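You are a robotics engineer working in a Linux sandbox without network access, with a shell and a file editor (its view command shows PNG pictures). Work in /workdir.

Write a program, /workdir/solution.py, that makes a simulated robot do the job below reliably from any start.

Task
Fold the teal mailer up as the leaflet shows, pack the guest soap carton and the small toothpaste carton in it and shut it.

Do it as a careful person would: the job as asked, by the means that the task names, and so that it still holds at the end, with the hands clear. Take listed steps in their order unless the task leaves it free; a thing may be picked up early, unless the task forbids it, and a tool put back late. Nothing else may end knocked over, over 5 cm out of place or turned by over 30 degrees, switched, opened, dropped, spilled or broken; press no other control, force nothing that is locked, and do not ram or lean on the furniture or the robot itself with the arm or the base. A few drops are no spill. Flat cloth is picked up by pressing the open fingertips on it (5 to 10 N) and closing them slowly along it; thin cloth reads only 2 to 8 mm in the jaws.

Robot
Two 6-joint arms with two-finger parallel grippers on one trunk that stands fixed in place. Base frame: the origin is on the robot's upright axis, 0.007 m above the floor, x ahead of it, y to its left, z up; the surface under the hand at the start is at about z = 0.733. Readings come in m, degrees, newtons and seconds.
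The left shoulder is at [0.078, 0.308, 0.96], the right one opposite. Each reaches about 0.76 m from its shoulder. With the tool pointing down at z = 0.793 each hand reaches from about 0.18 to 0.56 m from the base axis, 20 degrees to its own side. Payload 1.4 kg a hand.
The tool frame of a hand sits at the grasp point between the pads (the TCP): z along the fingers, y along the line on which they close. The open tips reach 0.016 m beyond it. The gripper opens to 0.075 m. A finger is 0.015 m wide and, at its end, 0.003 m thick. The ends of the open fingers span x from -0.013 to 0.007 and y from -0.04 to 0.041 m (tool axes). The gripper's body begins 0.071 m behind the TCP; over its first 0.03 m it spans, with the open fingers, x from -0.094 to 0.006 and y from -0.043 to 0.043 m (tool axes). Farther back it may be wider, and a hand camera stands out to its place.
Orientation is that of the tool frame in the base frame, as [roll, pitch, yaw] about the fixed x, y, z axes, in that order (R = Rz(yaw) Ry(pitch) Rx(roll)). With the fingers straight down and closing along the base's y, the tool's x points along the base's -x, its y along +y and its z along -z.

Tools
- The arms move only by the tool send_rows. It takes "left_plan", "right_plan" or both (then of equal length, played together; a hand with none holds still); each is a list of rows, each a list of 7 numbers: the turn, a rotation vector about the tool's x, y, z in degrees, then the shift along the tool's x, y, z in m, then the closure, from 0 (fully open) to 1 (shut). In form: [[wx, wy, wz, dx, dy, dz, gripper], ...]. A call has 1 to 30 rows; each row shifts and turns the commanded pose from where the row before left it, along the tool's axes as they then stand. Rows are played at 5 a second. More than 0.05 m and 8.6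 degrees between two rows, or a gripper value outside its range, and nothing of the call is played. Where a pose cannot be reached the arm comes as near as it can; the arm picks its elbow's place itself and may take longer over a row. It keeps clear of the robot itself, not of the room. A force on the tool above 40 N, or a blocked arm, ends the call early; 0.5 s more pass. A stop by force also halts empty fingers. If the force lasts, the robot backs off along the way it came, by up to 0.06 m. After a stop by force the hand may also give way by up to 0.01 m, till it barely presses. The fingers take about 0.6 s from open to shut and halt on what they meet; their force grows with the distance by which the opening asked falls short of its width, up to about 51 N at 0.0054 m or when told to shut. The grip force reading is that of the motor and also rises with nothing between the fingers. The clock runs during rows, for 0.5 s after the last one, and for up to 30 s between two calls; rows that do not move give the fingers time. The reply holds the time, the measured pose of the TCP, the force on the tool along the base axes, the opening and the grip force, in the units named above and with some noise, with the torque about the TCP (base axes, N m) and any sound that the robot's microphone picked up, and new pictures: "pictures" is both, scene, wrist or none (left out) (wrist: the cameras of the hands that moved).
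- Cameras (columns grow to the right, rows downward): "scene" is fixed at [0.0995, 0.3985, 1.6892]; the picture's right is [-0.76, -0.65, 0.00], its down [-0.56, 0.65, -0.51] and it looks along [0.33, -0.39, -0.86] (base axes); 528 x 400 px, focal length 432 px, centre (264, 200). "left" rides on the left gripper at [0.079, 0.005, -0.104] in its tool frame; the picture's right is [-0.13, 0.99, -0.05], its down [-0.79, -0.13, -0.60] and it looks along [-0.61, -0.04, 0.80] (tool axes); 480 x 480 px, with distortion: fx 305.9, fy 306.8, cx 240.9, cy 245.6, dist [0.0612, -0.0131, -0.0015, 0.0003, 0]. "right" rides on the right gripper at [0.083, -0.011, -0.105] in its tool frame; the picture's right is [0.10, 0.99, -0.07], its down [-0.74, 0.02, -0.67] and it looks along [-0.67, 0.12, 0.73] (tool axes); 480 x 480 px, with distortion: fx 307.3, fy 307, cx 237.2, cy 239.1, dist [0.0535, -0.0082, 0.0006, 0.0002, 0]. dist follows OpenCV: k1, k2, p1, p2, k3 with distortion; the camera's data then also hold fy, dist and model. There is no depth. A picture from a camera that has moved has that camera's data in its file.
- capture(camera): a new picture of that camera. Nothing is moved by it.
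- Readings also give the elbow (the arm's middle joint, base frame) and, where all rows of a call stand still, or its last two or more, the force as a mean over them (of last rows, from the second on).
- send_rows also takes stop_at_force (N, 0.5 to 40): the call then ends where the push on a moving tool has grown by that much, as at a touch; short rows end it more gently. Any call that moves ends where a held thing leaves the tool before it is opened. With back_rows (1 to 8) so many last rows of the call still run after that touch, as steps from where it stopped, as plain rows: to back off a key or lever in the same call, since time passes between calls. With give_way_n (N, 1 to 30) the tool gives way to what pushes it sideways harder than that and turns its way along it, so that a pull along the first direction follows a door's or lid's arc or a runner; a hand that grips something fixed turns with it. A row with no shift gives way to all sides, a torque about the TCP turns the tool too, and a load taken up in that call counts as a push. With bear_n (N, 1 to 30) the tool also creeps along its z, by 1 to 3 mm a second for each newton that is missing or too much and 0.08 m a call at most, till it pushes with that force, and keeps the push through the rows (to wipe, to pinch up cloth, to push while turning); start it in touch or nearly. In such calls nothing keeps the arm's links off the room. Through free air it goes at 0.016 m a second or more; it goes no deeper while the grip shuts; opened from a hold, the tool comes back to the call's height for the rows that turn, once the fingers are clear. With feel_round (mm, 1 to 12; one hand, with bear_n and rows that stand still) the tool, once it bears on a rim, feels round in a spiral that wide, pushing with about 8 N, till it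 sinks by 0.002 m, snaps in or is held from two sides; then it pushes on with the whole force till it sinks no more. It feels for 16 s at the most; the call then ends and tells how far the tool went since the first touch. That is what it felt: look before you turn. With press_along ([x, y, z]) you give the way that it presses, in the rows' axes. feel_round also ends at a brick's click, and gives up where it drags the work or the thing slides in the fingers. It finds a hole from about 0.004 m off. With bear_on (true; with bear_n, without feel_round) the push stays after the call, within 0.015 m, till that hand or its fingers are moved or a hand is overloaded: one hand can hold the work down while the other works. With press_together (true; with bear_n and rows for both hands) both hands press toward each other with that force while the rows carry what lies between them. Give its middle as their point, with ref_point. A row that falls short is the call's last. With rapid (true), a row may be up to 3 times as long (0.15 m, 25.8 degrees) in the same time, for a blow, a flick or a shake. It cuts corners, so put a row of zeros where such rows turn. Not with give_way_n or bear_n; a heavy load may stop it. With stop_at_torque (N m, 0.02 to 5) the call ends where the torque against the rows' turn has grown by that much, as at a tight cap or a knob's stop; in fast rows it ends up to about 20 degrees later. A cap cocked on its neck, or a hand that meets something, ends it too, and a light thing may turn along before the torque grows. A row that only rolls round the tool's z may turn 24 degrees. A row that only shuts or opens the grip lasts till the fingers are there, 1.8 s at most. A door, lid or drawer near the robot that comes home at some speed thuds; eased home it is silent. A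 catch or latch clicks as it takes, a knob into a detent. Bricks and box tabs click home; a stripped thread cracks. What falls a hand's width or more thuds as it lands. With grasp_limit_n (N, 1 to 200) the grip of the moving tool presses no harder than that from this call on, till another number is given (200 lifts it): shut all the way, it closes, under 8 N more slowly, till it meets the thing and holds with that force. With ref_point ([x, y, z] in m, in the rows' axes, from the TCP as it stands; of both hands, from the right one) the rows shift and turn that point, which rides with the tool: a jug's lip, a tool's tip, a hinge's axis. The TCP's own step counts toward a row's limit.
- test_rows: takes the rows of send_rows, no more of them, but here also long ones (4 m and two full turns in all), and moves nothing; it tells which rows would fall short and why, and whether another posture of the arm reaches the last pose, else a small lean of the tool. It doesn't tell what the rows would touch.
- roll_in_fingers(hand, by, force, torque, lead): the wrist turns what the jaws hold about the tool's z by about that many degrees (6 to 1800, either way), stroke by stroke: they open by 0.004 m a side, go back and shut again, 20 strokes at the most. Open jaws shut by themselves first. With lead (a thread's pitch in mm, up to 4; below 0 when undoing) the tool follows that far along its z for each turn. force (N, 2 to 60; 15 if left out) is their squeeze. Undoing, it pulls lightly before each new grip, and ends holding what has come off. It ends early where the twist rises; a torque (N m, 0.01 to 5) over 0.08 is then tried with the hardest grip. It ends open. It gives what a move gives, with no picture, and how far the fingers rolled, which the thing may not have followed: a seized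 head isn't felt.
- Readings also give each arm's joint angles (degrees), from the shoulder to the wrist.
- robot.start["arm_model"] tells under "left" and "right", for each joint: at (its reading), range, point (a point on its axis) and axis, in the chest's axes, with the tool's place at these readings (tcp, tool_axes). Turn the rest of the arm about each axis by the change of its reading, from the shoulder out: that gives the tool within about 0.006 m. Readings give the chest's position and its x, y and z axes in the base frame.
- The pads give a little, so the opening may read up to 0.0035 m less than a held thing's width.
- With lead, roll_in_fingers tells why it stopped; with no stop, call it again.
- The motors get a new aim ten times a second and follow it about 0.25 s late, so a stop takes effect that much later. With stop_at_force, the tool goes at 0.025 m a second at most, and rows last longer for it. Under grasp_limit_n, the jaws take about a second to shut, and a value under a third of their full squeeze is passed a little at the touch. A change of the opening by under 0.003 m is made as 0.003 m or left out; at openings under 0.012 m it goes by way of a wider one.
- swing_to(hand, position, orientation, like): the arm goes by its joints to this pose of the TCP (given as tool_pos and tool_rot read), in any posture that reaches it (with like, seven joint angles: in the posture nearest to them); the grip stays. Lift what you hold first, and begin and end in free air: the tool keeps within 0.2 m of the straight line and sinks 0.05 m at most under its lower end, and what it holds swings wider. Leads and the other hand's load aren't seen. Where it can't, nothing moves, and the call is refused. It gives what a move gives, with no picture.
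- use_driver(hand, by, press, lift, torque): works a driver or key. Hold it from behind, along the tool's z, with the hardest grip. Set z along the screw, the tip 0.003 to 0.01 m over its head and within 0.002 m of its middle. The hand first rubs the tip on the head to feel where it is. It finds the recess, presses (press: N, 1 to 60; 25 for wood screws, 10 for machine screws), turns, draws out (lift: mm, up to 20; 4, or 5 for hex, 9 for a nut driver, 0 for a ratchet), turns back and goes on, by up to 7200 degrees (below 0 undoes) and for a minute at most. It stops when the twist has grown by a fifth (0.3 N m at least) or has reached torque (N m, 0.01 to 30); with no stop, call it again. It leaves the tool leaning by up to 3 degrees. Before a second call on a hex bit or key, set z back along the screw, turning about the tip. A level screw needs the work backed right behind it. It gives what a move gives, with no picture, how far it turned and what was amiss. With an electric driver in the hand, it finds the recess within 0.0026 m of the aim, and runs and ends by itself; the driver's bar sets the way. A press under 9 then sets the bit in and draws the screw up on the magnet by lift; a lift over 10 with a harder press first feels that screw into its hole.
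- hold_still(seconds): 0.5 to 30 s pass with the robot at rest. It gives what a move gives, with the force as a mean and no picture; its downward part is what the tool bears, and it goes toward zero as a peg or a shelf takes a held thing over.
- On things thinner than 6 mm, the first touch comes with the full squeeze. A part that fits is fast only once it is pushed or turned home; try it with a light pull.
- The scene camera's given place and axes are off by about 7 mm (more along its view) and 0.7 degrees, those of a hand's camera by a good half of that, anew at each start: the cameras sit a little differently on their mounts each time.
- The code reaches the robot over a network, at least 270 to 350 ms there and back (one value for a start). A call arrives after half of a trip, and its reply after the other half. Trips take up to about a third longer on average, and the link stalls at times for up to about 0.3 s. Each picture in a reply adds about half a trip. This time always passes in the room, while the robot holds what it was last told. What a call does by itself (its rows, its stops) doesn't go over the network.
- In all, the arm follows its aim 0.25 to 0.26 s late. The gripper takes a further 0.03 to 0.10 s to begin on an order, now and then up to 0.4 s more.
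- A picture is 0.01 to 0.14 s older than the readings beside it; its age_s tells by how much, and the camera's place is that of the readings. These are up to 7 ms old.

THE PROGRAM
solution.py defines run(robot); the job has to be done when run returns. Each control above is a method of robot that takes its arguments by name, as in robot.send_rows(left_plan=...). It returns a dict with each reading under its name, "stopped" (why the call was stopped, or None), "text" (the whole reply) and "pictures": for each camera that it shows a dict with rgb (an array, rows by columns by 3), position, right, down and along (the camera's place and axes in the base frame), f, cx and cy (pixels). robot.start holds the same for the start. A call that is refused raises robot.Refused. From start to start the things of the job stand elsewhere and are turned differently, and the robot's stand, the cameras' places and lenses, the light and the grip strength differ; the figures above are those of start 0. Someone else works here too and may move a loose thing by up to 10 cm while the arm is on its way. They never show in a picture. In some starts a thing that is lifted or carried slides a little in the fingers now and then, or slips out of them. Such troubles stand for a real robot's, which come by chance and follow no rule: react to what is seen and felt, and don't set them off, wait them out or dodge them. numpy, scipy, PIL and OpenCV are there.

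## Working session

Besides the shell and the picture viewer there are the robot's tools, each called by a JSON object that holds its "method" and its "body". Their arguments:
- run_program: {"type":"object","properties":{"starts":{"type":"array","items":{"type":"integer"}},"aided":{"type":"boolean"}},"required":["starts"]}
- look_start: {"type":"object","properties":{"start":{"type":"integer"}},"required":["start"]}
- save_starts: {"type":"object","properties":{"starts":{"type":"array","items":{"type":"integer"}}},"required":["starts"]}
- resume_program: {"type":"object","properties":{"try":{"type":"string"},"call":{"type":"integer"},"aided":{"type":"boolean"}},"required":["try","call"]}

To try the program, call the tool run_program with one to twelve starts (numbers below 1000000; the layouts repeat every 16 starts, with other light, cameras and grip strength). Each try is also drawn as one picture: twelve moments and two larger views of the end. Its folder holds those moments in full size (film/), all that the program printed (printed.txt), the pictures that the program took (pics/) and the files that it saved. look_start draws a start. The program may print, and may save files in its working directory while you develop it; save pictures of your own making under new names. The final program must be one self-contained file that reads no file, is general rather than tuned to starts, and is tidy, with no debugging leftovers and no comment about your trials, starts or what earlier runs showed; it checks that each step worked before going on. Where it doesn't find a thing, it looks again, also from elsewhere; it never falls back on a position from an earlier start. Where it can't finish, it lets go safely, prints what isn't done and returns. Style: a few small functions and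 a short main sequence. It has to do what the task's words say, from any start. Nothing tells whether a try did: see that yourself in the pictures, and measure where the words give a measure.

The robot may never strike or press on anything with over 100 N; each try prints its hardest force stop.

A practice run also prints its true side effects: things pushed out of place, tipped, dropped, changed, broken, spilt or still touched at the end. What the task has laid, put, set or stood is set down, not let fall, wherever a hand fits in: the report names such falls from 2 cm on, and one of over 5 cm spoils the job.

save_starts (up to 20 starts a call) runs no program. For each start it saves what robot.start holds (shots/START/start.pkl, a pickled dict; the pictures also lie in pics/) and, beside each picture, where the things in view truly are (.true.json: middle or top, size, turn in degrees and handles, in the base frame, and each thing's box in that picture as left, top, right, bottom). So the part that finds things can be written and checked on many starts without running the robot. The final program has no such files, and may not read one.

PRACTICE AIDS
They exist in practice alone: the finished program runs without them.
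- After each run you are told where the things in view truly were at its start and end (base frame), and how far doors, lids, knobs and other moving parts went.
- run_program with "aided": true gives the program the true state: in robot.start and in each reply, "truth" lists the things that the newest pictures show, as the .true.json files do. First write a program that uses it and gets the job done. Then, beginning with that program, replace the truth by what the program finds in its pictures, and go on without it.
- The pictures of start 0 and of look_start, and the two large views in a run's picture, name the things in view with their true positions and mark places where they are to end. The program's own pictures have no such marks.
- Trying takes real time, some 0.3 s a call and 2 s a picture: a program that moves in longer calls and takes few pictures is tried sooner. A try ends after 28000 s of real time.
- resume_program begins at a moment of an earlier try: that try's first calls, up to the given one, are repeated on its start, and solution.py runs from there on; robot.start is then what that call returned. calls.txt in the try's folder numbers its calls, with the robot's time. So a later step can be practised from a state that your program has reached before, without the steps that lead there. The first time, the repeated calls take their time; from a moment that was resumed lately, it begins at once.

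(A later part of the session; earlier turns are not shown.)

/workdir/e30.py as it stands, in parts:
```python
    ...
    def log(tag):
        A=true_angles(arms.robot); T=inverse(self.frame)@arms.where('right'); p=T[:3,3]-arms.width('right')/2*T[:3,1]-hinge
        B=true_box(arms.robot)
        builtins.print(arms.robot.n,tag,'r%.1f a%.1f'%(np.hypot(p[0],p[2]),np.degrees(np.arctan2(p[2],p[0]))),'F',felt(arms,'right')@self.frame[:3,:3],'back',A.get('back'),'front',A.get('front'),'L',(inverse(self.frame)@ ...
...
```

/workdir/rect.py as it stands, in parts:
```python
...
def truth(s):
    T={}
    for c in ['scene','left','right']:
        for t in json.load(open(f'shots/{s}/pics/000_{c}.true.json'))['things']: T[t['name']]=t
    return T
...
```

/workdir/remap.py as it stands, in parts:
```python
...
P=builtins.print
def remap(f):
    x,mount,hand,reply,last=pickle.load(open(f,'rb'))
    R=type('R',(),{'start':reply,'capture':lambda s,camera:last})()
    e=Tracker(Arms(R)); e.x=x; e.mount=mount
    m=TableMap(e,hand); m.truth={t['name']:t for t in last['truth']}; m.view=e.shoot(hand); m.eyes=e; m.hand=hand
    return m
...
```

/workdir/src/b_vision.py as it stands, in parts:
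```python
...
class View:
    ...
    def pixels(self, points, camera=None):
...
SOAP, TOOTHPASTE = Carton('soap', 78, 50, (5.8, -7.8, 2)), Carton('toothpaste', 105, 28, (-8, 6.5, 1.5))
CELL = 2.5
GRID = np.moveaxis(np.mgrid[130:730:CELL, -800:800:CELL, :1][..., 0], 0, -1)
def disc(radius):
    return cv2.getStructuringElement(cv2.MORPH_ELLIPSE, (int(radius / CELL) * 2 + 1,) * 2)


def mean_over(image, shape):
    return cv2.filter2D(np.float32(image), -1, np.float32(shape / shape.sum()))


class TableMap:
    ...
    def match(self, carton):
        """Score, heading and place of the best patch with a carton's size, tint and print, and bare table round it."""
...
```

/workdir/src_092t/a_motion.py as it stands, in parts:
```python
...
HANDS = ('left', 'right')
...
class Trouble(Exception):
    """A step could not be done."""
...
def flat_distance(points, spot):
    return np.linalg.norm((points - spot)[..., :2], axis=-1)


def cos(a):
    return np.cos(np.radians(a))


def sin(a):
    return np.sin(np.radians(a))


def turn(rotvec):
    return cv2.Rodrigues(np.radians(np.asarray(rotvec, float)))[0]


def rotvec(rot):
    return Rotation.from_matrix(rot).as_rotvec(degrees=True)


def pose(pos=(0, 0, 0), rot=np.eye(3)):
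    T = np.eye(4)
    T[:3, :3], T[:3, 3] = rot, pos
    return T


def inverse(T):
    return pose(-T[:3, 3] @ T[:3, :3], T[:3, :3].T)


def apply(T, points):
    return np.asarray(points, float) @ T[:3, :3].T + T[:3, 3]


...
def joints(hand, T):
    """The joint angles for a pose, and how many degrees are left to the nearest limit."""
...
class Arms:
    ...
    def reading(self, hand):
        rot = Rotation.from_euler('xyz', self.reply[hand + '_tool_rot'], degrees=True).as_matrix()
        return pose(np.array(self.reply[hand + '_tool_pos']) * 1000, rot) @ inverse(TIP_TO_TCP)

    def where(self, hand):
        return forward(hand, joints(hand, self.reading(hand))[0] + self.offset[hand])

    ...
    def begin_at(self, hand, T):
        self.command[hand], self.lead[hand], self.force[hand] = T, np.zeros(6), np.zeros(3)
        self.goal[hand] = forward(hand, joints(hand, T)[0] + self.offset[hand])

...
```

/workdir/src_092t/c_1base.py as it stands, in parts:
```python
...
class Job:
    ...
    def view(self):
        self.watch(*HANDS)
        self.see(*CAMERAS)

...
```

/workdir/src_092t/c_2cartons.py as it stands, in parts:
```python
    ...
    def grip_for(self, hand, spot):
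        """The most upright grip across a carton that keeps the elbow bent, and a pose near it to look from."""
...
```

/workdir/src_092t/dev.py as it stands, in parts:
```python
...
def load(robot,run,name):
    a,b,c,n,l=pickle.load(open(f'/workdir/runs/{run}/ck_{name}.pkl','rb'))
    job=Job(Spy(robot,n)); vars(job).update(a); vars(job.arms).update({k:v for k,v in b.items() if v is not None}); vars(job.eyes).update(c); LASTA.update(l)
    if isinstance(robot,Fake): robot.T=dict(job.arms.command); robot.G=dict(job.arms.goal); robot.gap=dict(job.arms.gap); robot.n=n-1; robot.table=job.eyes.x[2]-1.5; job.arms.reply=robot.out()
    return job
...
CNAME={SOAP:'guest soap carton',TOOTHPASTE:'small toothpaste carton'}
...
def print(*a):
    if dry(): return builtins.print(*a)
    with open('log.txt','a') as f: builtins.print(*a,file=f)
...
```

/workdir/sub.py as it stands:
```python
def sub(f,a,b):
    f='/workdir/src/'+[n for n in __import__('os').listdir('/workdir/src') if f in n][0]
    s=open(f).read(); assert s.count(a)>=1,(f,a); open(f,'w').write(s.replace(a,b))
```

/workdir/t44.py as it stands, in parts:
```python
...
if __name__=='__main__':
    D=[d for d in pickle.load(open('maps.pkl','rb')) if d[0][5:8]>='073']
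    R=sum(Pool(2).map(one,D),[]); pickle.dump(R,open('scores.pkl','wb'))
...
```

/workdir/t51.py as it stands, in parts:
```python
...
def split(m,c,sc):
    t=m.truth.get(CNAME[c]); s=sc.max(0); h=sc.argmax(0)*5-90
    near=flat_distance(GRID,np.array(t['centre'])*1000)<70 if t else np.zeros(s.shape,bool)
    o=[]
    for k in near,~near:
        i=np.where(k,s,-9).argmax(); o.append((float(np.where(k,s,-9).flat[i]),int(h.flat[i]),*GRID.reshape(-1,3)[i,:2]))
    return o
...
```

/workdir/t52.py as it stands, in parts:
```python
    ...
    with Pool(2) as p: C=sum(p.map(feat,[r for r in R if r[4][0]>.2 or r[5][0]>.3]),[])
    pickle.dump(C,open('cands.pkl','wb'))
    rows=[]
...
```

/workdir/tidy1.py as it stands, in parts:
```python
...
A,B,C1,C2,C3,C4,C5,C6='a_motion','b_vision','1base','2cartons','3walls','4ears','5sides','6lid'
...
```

View /workdir/runs/099_start225/film.png

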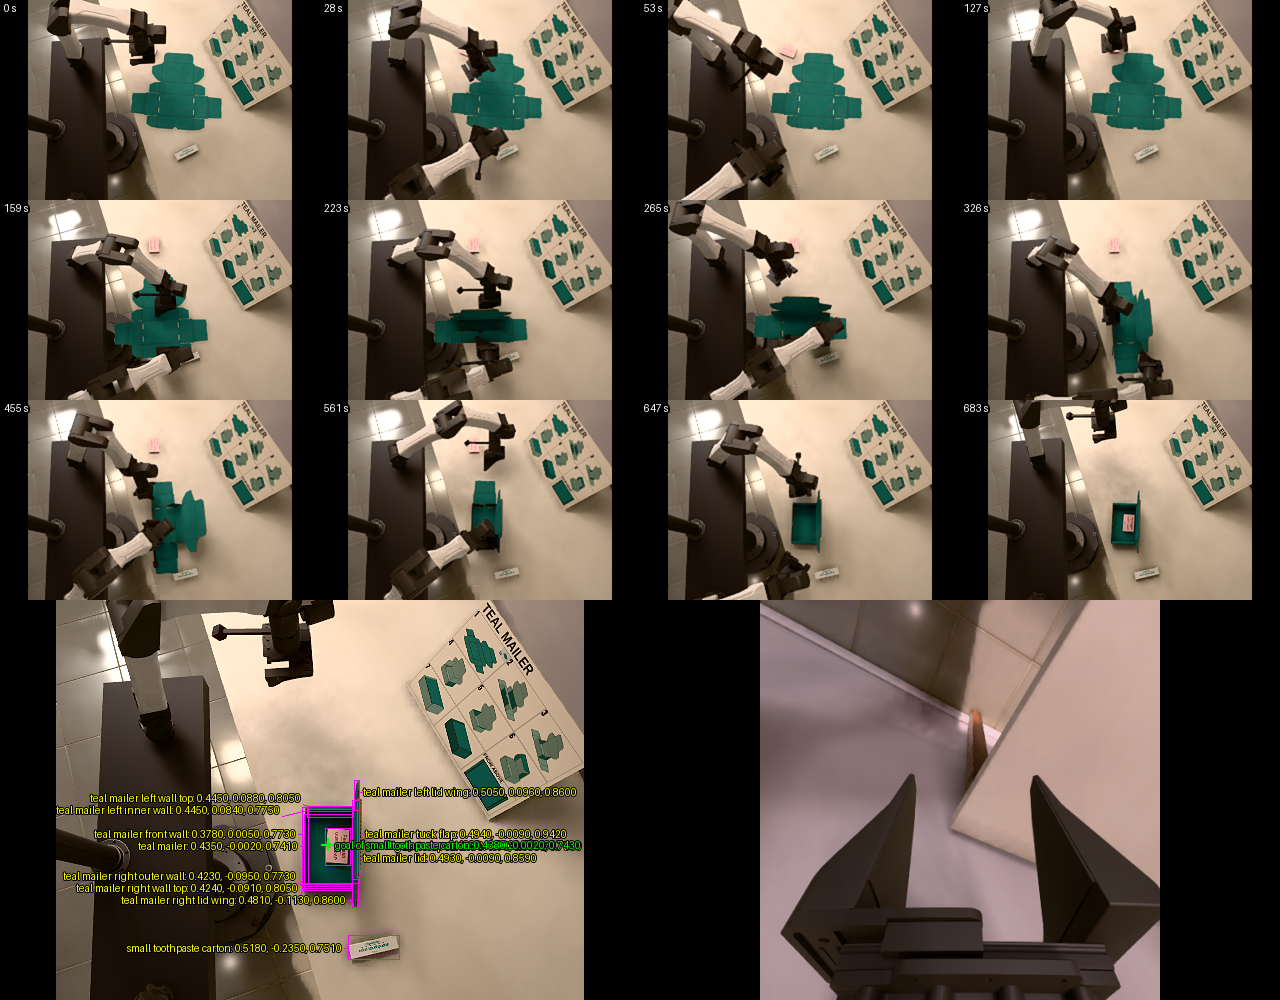

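```bash
cd /workdir; for f in t50 t51 t52 t53 t54; do echo "--- $f"; head -c 700 $f.py; done; ls runs/*/map*.pkl | cut -d/ -f2 | uniq -c | awk '{printf "%s:%s ",$2,$1}' | sed 's/_start/./g'
```

```text
--- t50
# collect close-up maps (the looks of pick) of all runs >= 73, one per start and carton
from remap import *
out=[];seen=set()
for d in sorted(glob.glob('runs/0[7-9]*_start*')):
    if d[5:8]<'073' or not os.path.exists(d+'/log.txt'): continue
    st=int(d.split('start')[1])
    for l in open(d+'/log.txt'):
        m=re.match(r'\[(\d+)\] (soap|tooth) (\S+)',l)
        if m and l.count('.')==1 and (st,m[2]) not in seen:
            f=f'{d}/map{int(m[1]):04d}.pkl'
            if os.path.exists(f) and not m[3].endswith('x'): seen.add((st,m[2])); out.append((st,m[2],f))
pickle.dump(sorted(out),open('close.pkl','wb'))
tiles=[]
for st,n,f in sorted(out):
    if n!='tooth': continue
    m=remap(f); --- t51
# data set: first scan of each start + close-ups; true and false scores of match variants
from remap import *
from multiprocessing import Pool
cv2.setNumThreads(1)
def dataset():
    D=[];seen=set()
    for d in sorted(glob.glob('runs/0[7-9]*_start*'))[::-1]:
        st=int(d.split('start')[1]); fs=sorted(glob.glob(d+'/map*.pkl'))
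        if d[5:8]<'073' or st in seen or len(fs)<12 or int(fs[0][-8:-4])>40: continue
        seen.add(st); D+=[(f,st,None) for f in fs if int(f[-8:-4])<int(fs[0][-8:-4])+18][:12]
    return D+[(f,st,n) for st,n,f in pickle.load(open('close.pkl','rb'))]
def features(m,carton):
    x, y = np.mgrid[-95:96:CELL, -95:96:CELL]
    ring = abs(np.hypot(x, y) - 83) < 12
  --- t52
from t51 import *
R=pickle.load(open('scores.pkl','rb'))
def feat(r):
    n,f,st,near,tb,fb=r; run,k=f.split(':'); m=remap(f'runs/{run}/map{int(k):04d}.pkl'); c=SOAP if n=='soap' else TOOTHPASTE; o=[]
    for lab,b in((1,tb),(0,fb)):
        if b[0]<(.2 if lab else .3): continue
        u,v=np.mgrid[-70:71:2.5,-45:46:2.5]; h=b[1]
        I=np.stack([(b[2]+u*cos(h)-v*sin(h)-130)/CELL,(b[3]+u*sin(h)+v*cos(h)+800)/CELL])
        g=lambda a:map_coordinates(np.float32(a),I,order=1,mode='nearest')
        o.append((n,f,st,near,lab,b[0],np.dstack([g(m.colour[1][...,i]) for i in range(3)]+[g(m.known),g(m.rough)])))
    return o
if __name__=='__main__':
    with Pool(2) as p: C=sum(p.map(feat,[r for --- t53
from t51 import *
def f2(m,carton):
    x, y = np.mgrid[-95:96:CELL, -95:96:CELL]
    ring = abs(np.hypot(x, y) - 83) < 12
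    clutter = 1 - mean_over(m.bare, ring) / (mean_over(m.known, ring) + .03)
    blank = np.interp(mean_over(m.rough, disc(22)), [0, .2], [.5, 0])
    bright = np.interp(m.colour.max(-1), [-.8, -.4], [0, 1]) * m.known
    tint=m.colour @ carton.tint
    foot, top = np.interp(tint, [.1, .8, 5, 7], [0, 1, 1, -1]) * bright
    solid = np.minimum(abs(foot), abs(top))
    ink=np.interp(tint[1],[-1,1,4,6],[-1,1,1,-1])*bright[1]
    sc=[]
    for heading in range(-90, 90, 5):
        along,across=abs(x * cos(heading) + y * sin(heading)), abs(y * cos(heading) - x * sin(heading))--- t54
from solution import *
P=builtins.print
def rect(v,c,yaw,step=1.2):
    T=pose(c,turn([0,0,yaw])@turn([-32,0,0])); g=np.mgrid[-190:190:step,:1,160:-160:-step].T[:,0]
    return cv2.remap(np.uint8(v.rgb),np.float32(v.pixels(apply(T,g))),None,cv2.INTER_CUBIC)
def view(n): return View('scene',pickle.load(open(f'shots/{n}/start.pkl','rb'))['pictures']['scene'])
ref=rect(view(3),[733,117,872],-83); sift=cv2.SIFT_create(contrastThreshold=.01); g=lambda a:cv2.cvtColor(a,cv2.COLOR_RGB2GRAY)
k0,d0=sift.detectAndCompute(g(ref),None); T=[]
for n in sorted(map(int,os.listdir('shots'))):
    v=view(n); best=(0,)
    for y in -120,0,120:
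        im=rect(v,[800,y,872],-90); k,d=sift.detectAndCompute(g(im),061.12:8 062.12:12 062.13:16 064.0:7 064.1:9 064.2:8 064.3:2 064.4:11 064.5:10 064.6:10 064.7:10 073.0:13 073.1:23 073.2:74 073.3:10 073.5:34 073.6:10 073.8:10 073.9:14 074.1:43 074.10:14 074.11:13 074.12:29 074.14:28 074.15:13 074.2:13 074.3:14 075.1:16 075.10:14 075.11:13 075.14:14 075.15:13 075.2:13 075.3:14 075.6:14 077.1:15 077.10:13 077.11:15 077.14:14 077.15:21 077.2:16 077.3:16 077.6:16 079.16:18 079.17:16 079.20:15 079.21:16 079.23:16 079.24:19 079.25:15 079.26:14 079.27:17 079.28:19 079.29:14 079.31:18 080.28:3 081.28:3 083.32:17 083.34:14 083.35:17 083.36:16 083.37:16 083.38:17 083.42:15 083.44:16 083.45:29 083.46:16 087.48:16 087.50:14 087.51:16 087.53:65 087.55:16 087.58:16 087.61:15 087.62:29 089.64:15 089.65:17 089.66:110 089.67:16 089.68:13 089.69:16 089.70:16 089.71:16 089.72:18 089.73:18 090.66:3 091.74:15 091.75:15 091.76:15 091.77:15 091.78:16 091.79:16 091.82:16 091.84:16 091.90:33 091.91:15 091.94:17 091.95:16 099.1004:16 099.216:16 099.225:14 099.230:19 099.242:16 099.244:16 099.275:16 099.287:14 099.290:16 099.308:16 
```

```bash
cd /workdir && cat remap.py | head -12; cat > t55.py <<'EOF'
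from remap import *
def raw(f):
    x,mount,hand,rep,last=pickle.load(open(f,'rb')); return last['pictures'][hand]['rgb'][::-1,::-1,::-1]
ims=[cv2.resize(raw(f'runs/{a.split(":")[0]}/map{int(a.split(":")[1]):04d}.pkl'),(360,360)) for a in sys.argv[1:]]
ims+=[0*ims[0]]*(-len(ims)%4)
cv2.imwrite('v/a.png',np.vstack([np.hstack(ims[i:i+4]) for i in range(0,len(ims),4)]))
EOF
ls runs/099_start225/map* | xargs -n1 basename | tr '\n' ' '; python3 t55.py 099_start225:{25,28,31,41} 099_start287:{31,34,30,45}
```

```text
from solution import *
import solution as S
P=builtins.print
def remap(f):
    x,mount,hand,reply,last=pickle.load(open(f,'rb'))
    R=type('R',(),{'start':reply,'capture':lambda s,camera:last})()
    e=Tracker(Arms(R)); e.x=x; e.mount=mount
    m=TableMap(e,hand); m.truth={t['name']:t for t in last['truth']}; m.view=e.shoot(hand); m.eyes=e; m.hand=hand
    return m
def panel(m,carton,S_=300):
    b=m.match(carton); t=m.truth.get(CNAME[carton]); im=np.uint8(m.view.rgb).copy()
    def rect(h,x,y,z): return apply(pose([x,y,z],turn([0,0,h])),np.array([(1,1,0),(1,-1,0),(-1,-1,0),(-1,1,0)])*[carton.length/2,carton.width/2,0])
map0025.pkl map0026.pkl map0028.pkl map0029.pkl map0031.pkl map0032.pkl map0034.pkl map0035.pkl map0037.pkl map0038.pkl map0040.pkl map0041.pkl map0043.pkl map0304.pkl Traceback (most recent call last):
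  File "/workdir/t55.py", line 4, in <module>
    ims=[cv2.resize(raw(f'runs/{a.split(":")[0]}/map{int(a.split(":")[1]):04d}.pkl'),(360,360)) for a in sys.argv[1:]]
                    ~~~^^^^^^^^^^^^^^^^^^^^^^^^^^^^^^^^^^^^^^^^^^^^^^^^^^^^^^^^^^^^^
  File "/workdir/t55.py", line 3, in raw
    x,mount,hand,rep,last=pickle.load(open(f,'rb')); return last['pictures'][hand]['rgb'][::-1,::-1,::-1]
                                      ~~~~^^^^^^^^
FileNotFoundError: [Errno 2] No such file or directory: 'runs/099_start287/map0030.pkl'
```

View /workdir/v/a.png

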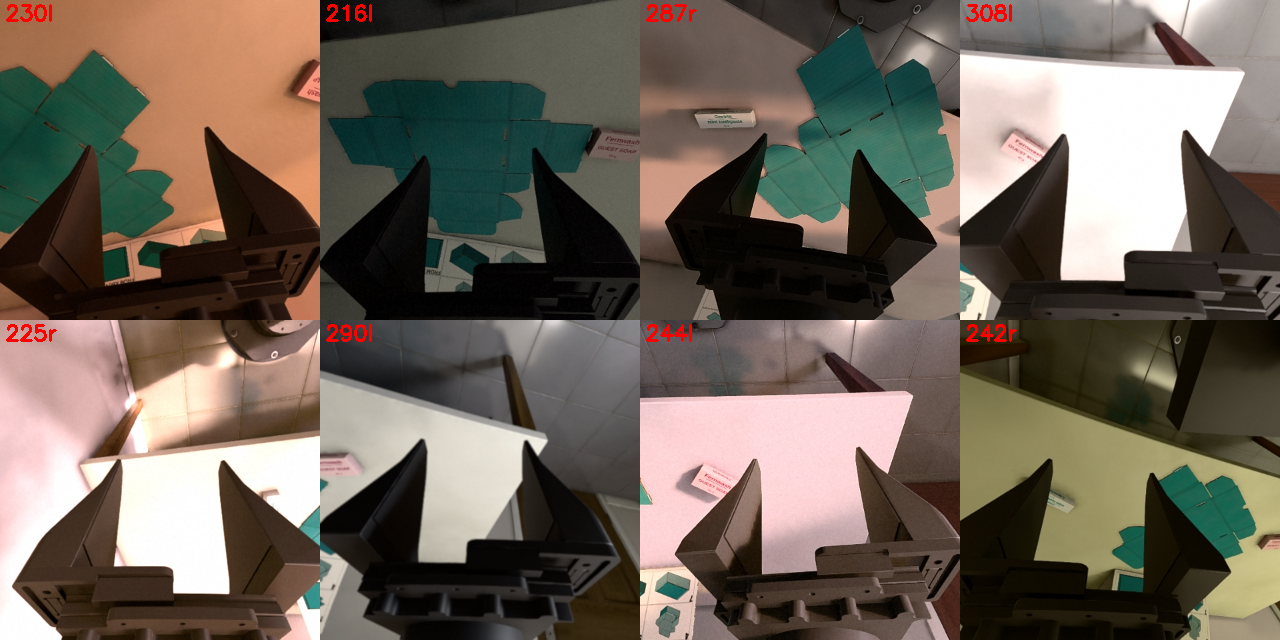

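```bash
cd /workdir && python3 t55.py 099_start225:{26,29,32,41} 099_start287:{32,35,31,45}; sed -i "s/    R=type('R',(),{'start':reply,/    reply['pictures']={c:last['pictures'][hand] for c in CAMERAS}\n    R=type('R',(),{'start':reply,/" remap.py
```

```text
(no output)
```

View /workdir/v/a.png

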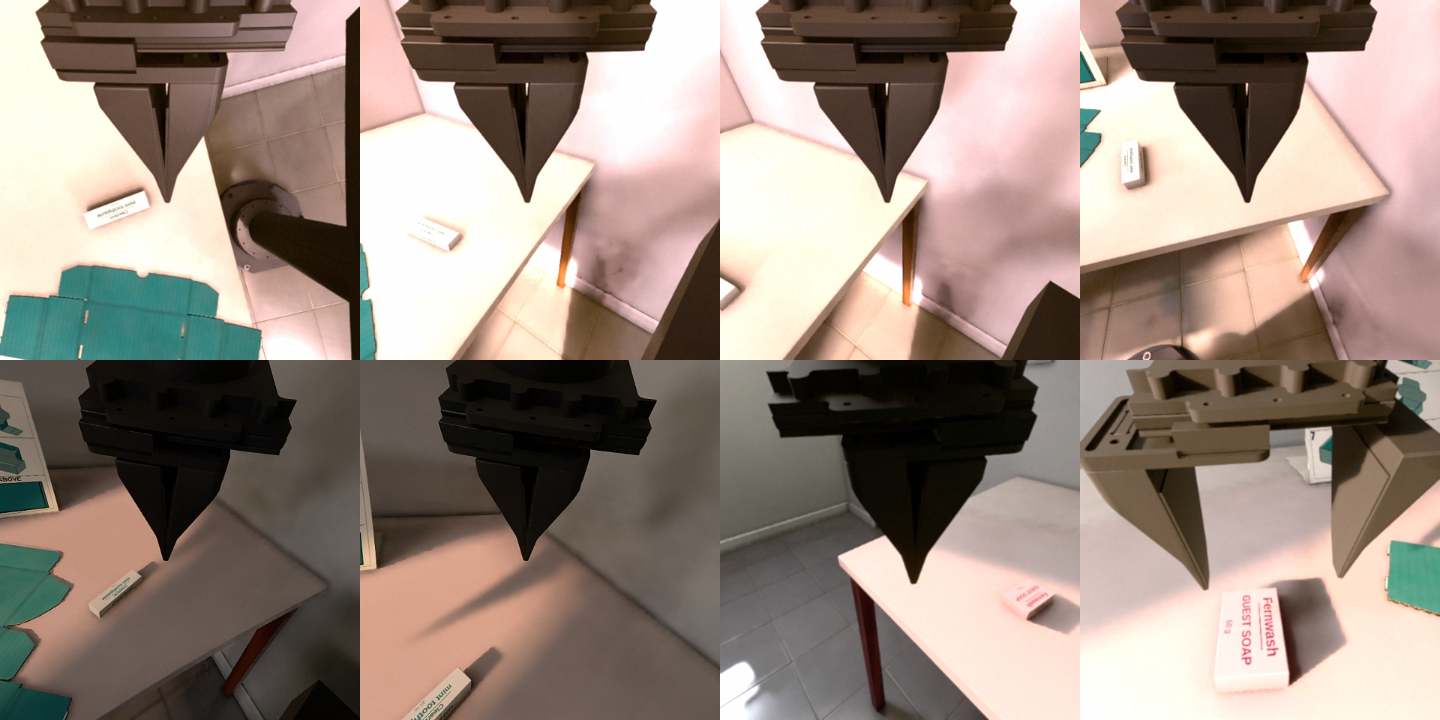

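```bash
cd /workdir
cat > t56.py <<'EOF'
# data set of all maps: (file,start,hand,kind)
from remap import *
D=[];seen={}
for d in sorted(glob.glob('runs/*_start*'))[::-1]:
    st=int(d.split('start')[1]); fs=sorted(glob.glob(d+'/map*.pkl'))
    if d[5:8]<'073' or st in seen or len(fs)<12 or int(fs[0][-8:-4])>40 or not os.path.exists(d+'/log.txt'): continue
    seen[st]=d; D+=[(f,st,None) for f in fs if int(f[-8:-4])<int(fs[0][-8:-4])+18][:12]; k={}
    for l in open(d+'/log.txt'):
        m=re.match(r'\[(\d+)\] (soap|tooth) (\S+)',l)
        if m and l.count('.')==1 and k.get(m[2],0)<3:
            f=f'{d}/map{int(m[1]):04d}.pkl'; k[m[2]]=k.get(m[2],0)+1
            if os.path.exists(f): D.append((f,st,m[2]))
pickle.dump(D,open('maps.pkl','wb')); P(len(seen),len(D),sum(d[2] is not None for d in D))
T={'soap':{},'tooth':{}}
for f,st,n in D:
    if n is None or st%16 in T[n] or st<48: continue
    m=remap(f); t=m.truth.get(CNAME[SOAP if n=='soap' else TOOTHPASTE])
    if not t: continue
    g=np.mgrid[-62:62:.75,34:-34:-.75,:1].T[0]; X=pose([*np.array(t['centre'][:2])*1000,m.level+19],turn([0,0,t['yaw']]))
    im=cv2.remap(np.uint8(m.view.rgb),np.float32(m.view.pixels(apply(X,g))),None,cv2.INTER_CUBIC)[...,::-1].copy()
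    T[n][st%16]=cv2.putText(im,'%d %s'%(st,np.int32(np.array(t['size'])*1000)),(0,9),0,.3,(255,0,0))
A=[T[n].get(k,0*im) for n in T for k in range(16)]
cv2.imwrite('v/a.png',np.vstack([np.hstack(A[i:i+8]) for i in range(0,32,8)]))
EOF
time python3 t56.py
```

```text
74 1161 280
real	0m5.025s
user	0m7.617s
sys	0m0.415s
```

View /workdir/v/a.png

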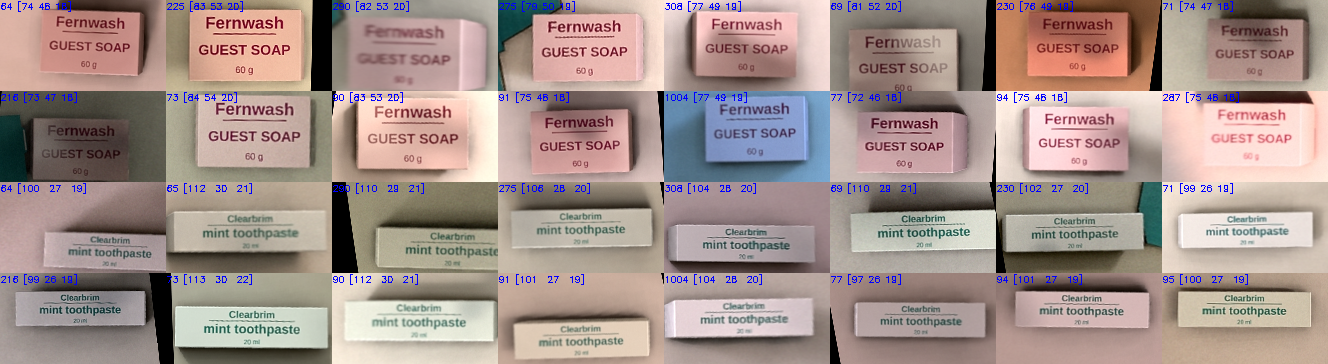

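```bash
cd /workdir && cat > t57.py <<'EOF'
from remap import *
D=pickle.load(open('maps.pkl','rb')); A=[]
for s,k in (308,'soap'),(275,'tooth'):
    f=[f for f,st,n in D if st==s and n==k][0]; m=remap(f); t=m.truth.get(CNAME[SOAP if k=='soap' else TOOTHPASTE])
    g=np.mgrid[-62:62:.2,40:-34:-.2,:1].T[0]; X=pose([*np.array(t['centre'][:2])*1000,m.level+19],turn([0,0,t['yaw']]))
    A.append(cv2.remap(np.uint8(m.view.rgb),np.float32(m.view.pixels(apply(X,g))),None,cv2.INTER_CUBIC)[...,::-1].copy())
cv2.imwrite('v/a.png',np.hstack(A))
EOF
python3 t57.py
```

```text
(no output)
```

View /workdir/v/a.png

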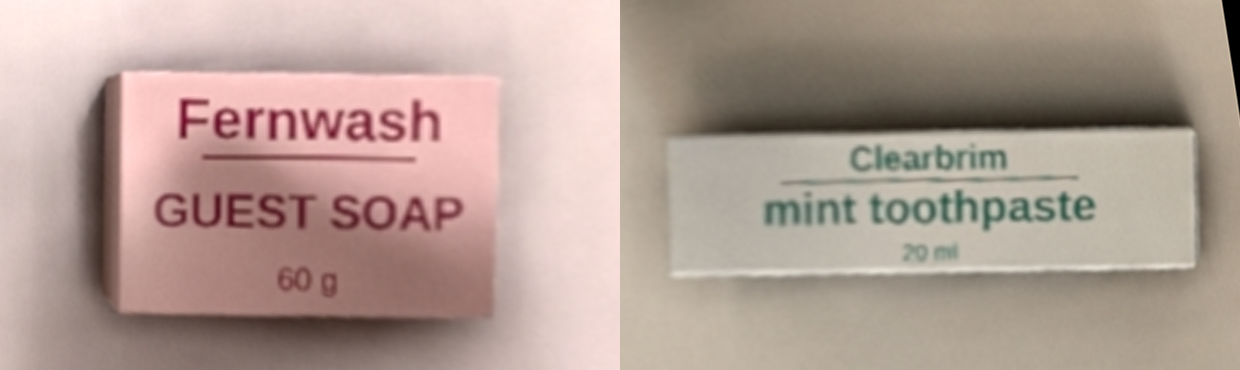

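```bash
cd /workdir && cat > t58.py <<'EOF'
from remap import *
from multiprocessing import Pool
cv2.setNumThreads(1)
ROWS={SOAP:((54,14.7,7.5),(44,7.4,2),(64,-3.8,7.5),(12,-17.7,4)),TOOTHPASTE:((31,8.6,4.5),(60,4.4,1.2),(66,-1.7,5.5),(11,-10.2,2.5))}
FINE=np.moveaxis(np.mgrid[130-.625:730-.7:1.25,-800-.625:800-.7:1.25,:1][...,0],0,-1)
def inks(m):
    light=np.log(cv2.GaussianBlur(m.view.rgb,(0,0),.8)+8); px=np.float32(m.view.pixels(FINE+[0,0,m.level+19]))
    L=cv2.remap(light,px,None,cv2.INTER_LINEAR,borderMode=cv2.BORDER_REPLICATE); g=L.mean(2)
    dn=lambda a:cv2.resize(a,None,fx=.5,fy=.5,interpolation=cv2.INTER_AREA)
    bh=cv2.morphologyEx(g,cv2.MORPH_BLACKHAT,disc(8))
    eig=np.sqrt(np.maximum(cv2.cornerMinEigenVal(g,3),0))*4
    return dn(bh),dn(eig)
def shapes(c,h):
    x,y=np.mgrid[-60:61:CELL,-60:61:CELL]; u,v=x*cos(h)+y*sin(h),y*cos(h)-x*sin(h)
    box=lambda a,w:np.clip((w/2-a)/4+.5,0,1)-np.clip((-w/2-a)/4+.5,0,1)
    return box(u,c.length-8)*box(v,c.width-5),sum(box(u,l)*box(v-y0,t) for l,y0,t in ROWS[c])
def ncc(a,c,floor):
    o=[]
    for h in range(-90,90,5):
        w,t=shapes(c,h); mu=mean_over(a,w); sd=np.sqrt(np.maximum(mean_over(a*a,w)-mu*mu,0)+floor**2)
        t=t-np.average(t,weights=w); k=np.float32(w*t/np.sqrt(np.average(t*t,weights=w))/w.sum())
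        o.append(np.maximum(cv2.filter2D(a,-1,k),cv2.filter2D(a,-1,k[::-1,::-1].copy()))/sd)
    return np.array(o)
def old(m,carton):
    x, y = np.mgrid[-95:96:CELL, -95:96:CELL]
    ring = abs(np.hypot(x, y) - 83) < 12
    clutter = 1 - mean_over(m.bare, ring) / (mean_over(m.known, ring) + .03) + (abs(GRID[..., 0] - 455) > 235)
    blank = np.interp(mean_over(m.rough, disc(22)), [0, .2], [.5, 0])
    bright = np.interp(m.colour.max(-1), [-.8, -.4], [0, 1]) * m.known
    foot, top = np.interp(m.colour @ carton.tint, [.1, .8, 5, 7], [0, 1, 1, -1]) * bright
    solid = np.minimum(abs(foot), abs(top))
    ink = np.interp(m.colour[1] @ carton.tint, [-1, 1, 4, 6], [-1, 1, 1, -1]) * bright[1]
    stain = np.where(m.known, abs(top), .3); o=[]; x,y=x[10:-10,10:-10],y[10:-10,10:-10]
    for heading in range(-90, 90, 5):
        along, across = abs(x * cos(heading) + y * sin(heading)), abs(y * cos(heading) - x * sin(heading))
        out = np.maximum(along - carton.length / 2, across - carton.width / 2)
        inside, rim = np.clip(.5 - out / 4, 0, 1), np.clip(2 - abs(out - 7) / 3, 0, 1)
        square = .7 * m.rough * (1 + cos(4 * (m.grain - heading)))
        middle, ends = (along < 30) & (across < 8), (abs(along - carton.length / 2 - 8) < 12) & (across < 14)
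        o.append((mean_over(top + solid + square, inside) + mean_over(ink, middle) - mean_over(stain, ends)) / 2 - mean_over(solid, rim) - blank)
    return np.float32(o),np.float32(clutter)
def one(d):
    f,st,n=d; m=remap(f); bh,eig=inks(m); out=[]
    for c in SOAP,TOOTHPASTE:
        if (c is SOAP)!=(m.hand=='left') and hash(f)%4: continue
        t=TR.get((f,c.name)); O,cl=old(m,c); kn=mean_over(m.known,disc(30))
        F=np.stack([O,0*O+cl,0*O+kn,ncc(np.minimum(bh,.5)*m.known,c,.01),ncc(np.minimum(eig,.3)*m.known,c,.01)],-1)
        # keep candidates: top cells by several scores
        keep=set(); near=np.zeros(cl.shape,bool) if t is None else flat_distance(GRID,t[:3])<35
        for s in F[...,0]-cl,F[...,3]-cl/2,F[...,4]-cl/2,F[...,3]+F[...,4]+F[...,0]/2-cl:
            s=s-2*(kn<.3); b=s.max(0); a=s.argmax(0); pk=b>=cv2.dilate(np.float32(b),disc(5))-1e-6
            for msk,k in (near,5),(~near,12):
                I=np.flatnonzero(pk&msk); I=I[np.argsort(-b.ravel()[I])[:k]]; keep|={(a.ravel()[i],*divmod(i,b.shape[1])) for i in I}
        K=np.array(sorted(keep)); out.append(dict(f=f[5:].replace('/map0',':')[:-4],st=st,close=n is not None,c=c.name,t=t,vis=0 if t is None else kn[near].mean(),F=F[tuple(K.T)],at=np.c_[GRID[K[:,1],K[:,2],:2],K[:,0]*5-90]))
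    return out
class Truths:
    def get(s,k):
        f,name=k; name=CNAME[SOAP if name=='soap' else TOOTHPASTE]
        fs=[f]+([g for g in sorted(glob.glob(f[:-8]+'*.pkl'))[:12]] if int(f[-8:-4])<42 else [])
        for g in fs:
            for t in pickle.load(open(g,'rb'))[4]['truth']:
                if t['name']==name: return np.r_[np.array(t['centre'])*1000,t['yaw'],t['tilt']]
TR=Truths()
if __name__=='__main__':
    D=pickle.load(open('maps.pkl','rb'))
    with Pool(2) as p: R=sum(p.map(one,D,8),[])
    pickle.dump(R,open('cands.pkl','wb'))
EOF
export OMP_NUM_THREADS=1 OPENBLAS_NUM_THREADS=1; python3 - <<'EOF'
from t58 import *
D=pickle.load(open('maps.pkl','rb')); t=time.time(); r=one(D[12]); P(time.time()-t); np.set_printoptions(precision=2); r=r[0]; P(r['t'],r['vis']); o=np.argsort(-r['F'][:,3])[:6]; P(np.c_[r['F'],r['at']][o])
EOF
```

```text
3.9773964881896973
[471. 200. 755.  47.   0.] 0.99505496
[[  1.43   0.05   1.     0.8    0.83 470.   200.    45.  ]
 [  1.19   0.07   1.     0.58   0.7  462.5  207.5   45.  ]
 [  0.82   0.05   1.     0.52   0.32 485.   185.    45.  ]
 [  0.66   0.27   0.89   0.52   0.41 447.5  170.   -45.  ]
 [  0.68   0.27   0.9    0.51   0.41 445.   172.5  -45.  ]
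 [  0.66   0.29   0.9    0.51   0.38 437.5  180.   -45.  ]]
```

```bash
cd /workdir && export OMP_NUM_THREADS=1 OPENBLAS_NUM_THREADS=1; cp solution.py /tmp/sol_099.py; time python3 t58.py
```

```text
Still running in the background as job /tmp/bash_jobs.1000/b1b903a8cdd2 (pid 19932).
```

```bash
cd /workdir && grep -h "TEXT" runs/0[89]*/log.txt | grep -v "click\|left the tool" | cut -c1-210 | sed 's/\[[0-9]*\]//' | sort | uniq -c | sort -rn | head -20
```

```text
    133     TEXT ['stops so far: 1, the hardest at 40 N']
      1     TEXT ['the right forearm leant on something, up to 31 N', 'stops so far: 1', 'stopped in row 16 (right hand): the arm was blocked; the commanded pose is now the measured one'] right_tool_pos=[0.3903, -
      1     TEXT ['stops so far: 1, the hardest at 40 N', 'stopped in row 3 (left hand): the force on the tool passed its limit at 40 N (the readings are from after the stop); the commanded pose is now the measured
      1     TEXT ['stops so far: 1, the hardest at 40 N', 'stopped in row 3 (left hand): the force on the tool passed its limit at 40 N (the readings are from after the stop); the commanded pose is now the measure
      1     TEXT ['stops so far: 1, the hardest at 40 N', 'stopped in row 2 (left hand): the force on the tool passed its limit at 40 N (the readings are from after the stop); the commanded pose is now the measure
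      1     TEXT ['heard: thud, thud, thud, thud']
      1     TEXT ["left hand out of reach, approached as far as the arm can: row 1 (row 1: the arm can't take that pose from this posture; short by 0.0 m and 3.0 degrees)"]
```

```bash
cd /workdir && python3 - <<'EOF'
from remap import *
m=remap('runs/099_start287/map0045.pkl'); a=m.eyes.arms; P(a.reply['left_joint angles'], m.eyes.x[28:34], m.eyes.x[40:46])
j=Job.__new__(Job); j.arms=a; j.eyes=m.eyes; a.offset['left']=m.eyes.x[28:34]+m.eyes.x[40:46]
s=S._fc([remap('runs/099_start287/map0043.pkl')],SOAP); seen=S._fc([m],SOAP); g,w=j.grip_for('left',s); g2=seen@inverse(s)@g
P(s[:3,3],rotvec(s[:3,:3]),seen[:3,3],rotvec(seen[:3,:3])); P(joints('left',g),joints('left',g2),joints('left',w))
P([ (k['range']) for k in pickle.load(open('shots/287/start.pkl','rb'))['arm_model']['left']['joints']])
EOF
sed -n 46,51p runs/099_start287/calls.txt; ls runs/099_start287/pics | tail -4
```

```text
[2.7, 49.5, 0.0, 66.0, 48.5, 85.9, -12.9] [-0.1  0.4 -0.1  1.2 -1.  -0.7] [-0.   0.  -0.   0.1  0.1  0.1]
[567.5 272.5 742.4] [  0.   0. -15.] [567.5 272.5 742.4] [  0.   0. -15.]
(array([-3. , 59.8, 63.5, 42. ,  3.1, 11.6]), np.float64(39.50347814482165)) (array([-3. , 59.8, 63.5, 42. ,  3.1, 11.6]), np.float64(39.50347814482165)) (array([-2.6, 49.7, 66. , 49.7,  3.2, 12. ]), np.float64(36.34864862070474))
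46 107.2 s send_rows
47 114.0 s send_rows
48 116.3 s send_rows
49 116.6 s capture
50 117.0 s capture
51 117.4 s capture
061_left.json
061_left.png
062_right.json
062_right.pngTraceback (most recent call last):
  File "<stdin>", line 6, in <module>
KeyError: 'joints'
```

```bash
cd /workdir && python3 - <<'EOF'
from sub import sub
A='a_motion'
sub(A,'''        for hand in HANDS:
            self.begin_at(hand, self.reading(hand))
        row =''','''        for hand in HANDS if stopped else moments[0]:
            (self.begin_at if stopped else self.swing)(hand, self.reading(hand))
        row =''')
sub(A,"""if 'passed its limit' in stopped and on_course and self.jolts < 2 and 'stop_at_force' not in options:""",
      """if on_course and self.jolts < 2 and 'blocked' not in stopped and 'stop_at_force' not in options:""")
sub(A,'''            self.jolts += 1
''','''            self.jolts += 'left the tool' not in stopped
''')
EOF
sed -n '/def send/,/return left/p' src/a_motion.py; grep -h "TEXT" runs/09*/log.txt | grep "left the tool" | cut -c1-250 | sed 's/\[[0-9]*\]//;s/row [0-9]*//' | sort | uniq -c
```

```text
    def send(self, moments, **options):
        """Play the first of some moments, each with a stop for every hand that moves. Returns those left to play."""
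        plans, ends = {h + '_plan': [] for h in moments[0]}, []
        for moment in moments[:24]:
            steps = {h: self.step(h, stop) for h, stop in moment.items()}
            n = int(np.max([np.divide(apart(np.eye(4), T), LONGEST_ROW) for T in steps.values()])) + 1
            for hand, T in steps.items():
                plans[hand + '_plan'] += rows(T, n, self.gap[hand])
            ends.append(len(plans[hand + '_plan']))
        self.reply = self.robot.send_rows(pictures='none', **plans, **options)
        self.clicks += self.reply['text'].count('click')
        stopped = self.reply['stopped'] or ''
        if not stopped and 'short' not in self.reply['text']:
            return moments[24:]
        idle = {hand: self.now(hand) for hand in HANDS}
        for hand in HANDS if stopped else moments[0]:
            (self.begin_at if stopped else self.swing)(hand, self.reading(hand))
        row = re.search(r'row (\d+)', stopped)
        left = [idle | moment for moment in moments[np.searchsorted(ends[:-1], int(row[1]) if row else ends[-1]):]]
        on_course = all(apart(self.goal[h], stop.pose)[0] < 20 for h, stop in left[0].items())
        if on_course and self.jolts < 2 and 'blocked' not in stopped and 'stop_at_force' not in options:
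            self.jolts += 'left the tool' not in stopped
        elif 'left the tool' not in stopped:
            raise Trouble(f'a move ended early: {stopped}')
        return left
      1     TEXT ['stopped in  (left hand): the held thing left the tool; the commanded pose is now the measured one']
      2     TEXT ['stopped in  (right hand): the held thing left the tool; the commanded pose is now the measured one']
```

```bash
cd /workdir && python3 - <<'EOF'
from sub import sub
A='a_motion'
sub(A,'''        if on_course and self.jolts < 2 and 'blocked' not in stopped and 'stop_at_force' not in options:
            self.jolts += 'left the tool' not in stopped
        elif 'left the tool' not in stopped:
            raise Trouble(f'a move ended early: {stopped}')
''','''        if 'left the tool' not in stopped:
            self.jolts += 1
            if not on_course or self.jolts > 3 or 'blocked' in stopped or 'stop_at_force' in options:
                raise Trouble(f'a move ended early: {stopped or "out of reach"}')
''')
EOF
for i in $(seq 57); do [ -f /tmp/bash_jobs.1000/b1b903a8cdd2/rc ] && break; sleep 10; done; cat /tmp/bash_jobs.1000/b1b903a8cdd2/stderr
```

```text
(no output)
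```

```bash
cd /workdir && cat > t59.py <<'EOF'
import pickle,numpy as np,sys
np.set_printoptions(precision=2,suppress=True,linewidth=200)
R=pickle.load(open('cands.pkl','rb'))
def split(r,w):
    s=r['F']@w-2*(r['F'][:,2]<.3)
    if r['t'] is None: return None,s.argmax(),s
    d=np.linalg.norm(r['at'][:,:2]-r['t'][:2],axis=1)
    return np.where(d<35,s,-9).argmax(),np.where(d>70,s,-9).argmax(),s
def report(w,verbose=0):
    for c in 'soap','toothpaste':
        T=[];Fs=[];best={};H=[]
        for r in R:
            if r['c']!=c: continue
            i,k,s=split(r,w); Fs.append((s[k],r['f'],r['F'][k],r['at'][k])); b=best.setdefault(r['st'],[-9,-9])
            if i is not None and r['vis']>.8 and r['t'][4]<20: T.append((s[i],r['f'],r['F'][i],r['close'])); H.append((abs((r['at'][i,2]-r['t'][3]+90)%180-90),r['f']))
            if not r['close']:
                b[1]=max(b[1],s[k])
                if i is not None: b[0]=max(b[0],s[i])
        T.sort(key=lambda a:a[0]);Fs.sort(key=lambda a:-a[0]); B=np.array(list(best.values())); m=B[:,0]-B[:,1]
        print(c[:4],w,'true',np.percentile([t[0] for t in T],[0,2,10,50]),'close',np.percentile([t[0] for t in T if t[3]],[0,2,10]),'false',np.percentile([t[0] for t in Fs],[50,98,100]),'margin',np.sort(m)[:4],'best',np.sort(B[:,0])[:3],'badhead',sum(h[0]>15 for h in H))
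        if verbose:
            for t in T[:verbose]+Fs[:verbose]: print('   %.2f'%t[0],*t[1:])
            print([list(best)[i] for i in m.argsort()[:5]],sorted(H)[-3:])
if __name__=='__main__':
    for w in (1,-1,0,0,0),(0,-.5,0,1,0),(0,-.5,0,0,1),(0,-1,0,1,1),(.3,-1,0,1,1),(.6,-1,0,1,1),(1,-1,0,1,1): report(w)
EOF
for i in $(seq 55); do [ -f /tmp/bash_jobs.1000/b1b903a8cdd2/rc ] && break; sleep 10; done; cat /tmp/bash_jobs.1000/b1b903a8cdd2/stderr; python3 t59.py
```

```text
real	43m47.773s
user	78m31.488s
sys	4m52.431s
soap (1, -1, 0, 0, 0) true [0.29 0.71 1.17 1.42] close [0.65 0.89 1.17] false [-0.    0.34  0.48] margin [0.41 0.81 0.89 0.97] best [0.74 1.09 1.1 ] badhead 7
toot (1, -1, 0, 0, 0) true [-0.46  0.55  0.8   1.08] close [-0.46  0.54  0.75] false [0.11 0.56 0.83] margin [-0.27  0.15  0.36  0.43] best [0.47 0.72 0.84] badhead 1
soap (0, -0.5, 0, 1, 0) true [0.26 0.56 0.63 0.71] close [0.52 0.58 0.62] false [0.31 0.66 0.76] margin [-0.08  0.01  0.01  0.02] best [0.65 0.66 0.66] badhead 0
toot (0, -0.5, 0, 1, 0) true [-0.06  0.56  0.71  0.79] close [-0.06  0.6   0.71] false [0.4  0.63 0.72] margin [-0.09  0.13  0.14  0.15] best [0.58 0.75 0.76] badhead 1
soap (0, -0.5, 0, 0, 1) true [0.14 0.53 0.63 0.74] close [0.53 0.6  0.66] false [0.32 0.51 0.65] margin [0.06 0.09 0.12 0.13] best [0.57 0.58 0.66] badhead 0
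toot (0, -0.5, 0, 0, 1) true [0.04 0.38 0.53 0.68] close [0.04 0.55 0.66] false [0.4  0.63 0.68] margin [-0.08 -0.05  0.03  0.04] best [0.54 0.56 0.56] badhead 16
soap (0, -1, 0, 1, 1) true [0.41 1.1  1.28 1.42] close [1.05 1.2  1.3 ] false [0.52 1.07 1.22] margin [0.1  0.24 0.24 0.32] best [1.26 1.32 1.34] badhead 0
toot (0, -1, 0, 1, 1) true [-0.03  0.89  1.25  1.47] close [-0.03  1.12  1.39] false [0.68 1.16 1.25] margin [0.   0.08 0.19 0.26] best [1.14 1.3  1.31] badhead 1
soap (0.3, -1, 0, 1, 1) true [0.86 1.44 1.68 1.87] close [1.45 1.51 1.7 ] false [0.56 1.13 1.32] margin [0.48 0.55 0.57 0.6 ] best [1.46 1.72 1.74] badhead 0
toot (0.3, -1, 0, 1, 1) true [-0.14  1.19  1.56  1.81] close [-0.14  1.43  1.68] false [0.72 1.15 1.25] margin [0.34 0.4  0.46 0.6 ] best [1.43 1.58 1.6 ] badhead 1
soap (0.6, -1, 0, 1, 1) true [1.06 1.69 2.06 2.33] close [1.68 1.83 2.1 ] false [0.62 1.21 1.43] margin [0.64 0.85 0.86 0.96] best [1.66 1.95 2.07] badhead 0
toot (0.6, -1, 0, 1, 1) true [-0.25  1.5   1.87  2.15] close [-0.25  1.74  1.97] false [0.77 1.23 1.42] margin [0.54 0.64 0.72 0.75] best [1.73 1.73 1.89] badhead 1
soap (1, -1, 0, 1, 1) true [1.15 2.08 2.57 2.94] close [1.87 2.32 2.63] false [0.71 1.35 1.58] margin [0.72 1.27 1.35 1.36] best [1.92 2.36 2.51] badhead 1
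toot (1, -1, 0, 1, 1) true [-0.39  1.71  2.28  2.61] close [-0.39  2.07  2.35] false [0.84 1.42 1.65] margin [0.74 0.75 0.89 0.92] best [1.94 2.17 2.27] badhead 1
```

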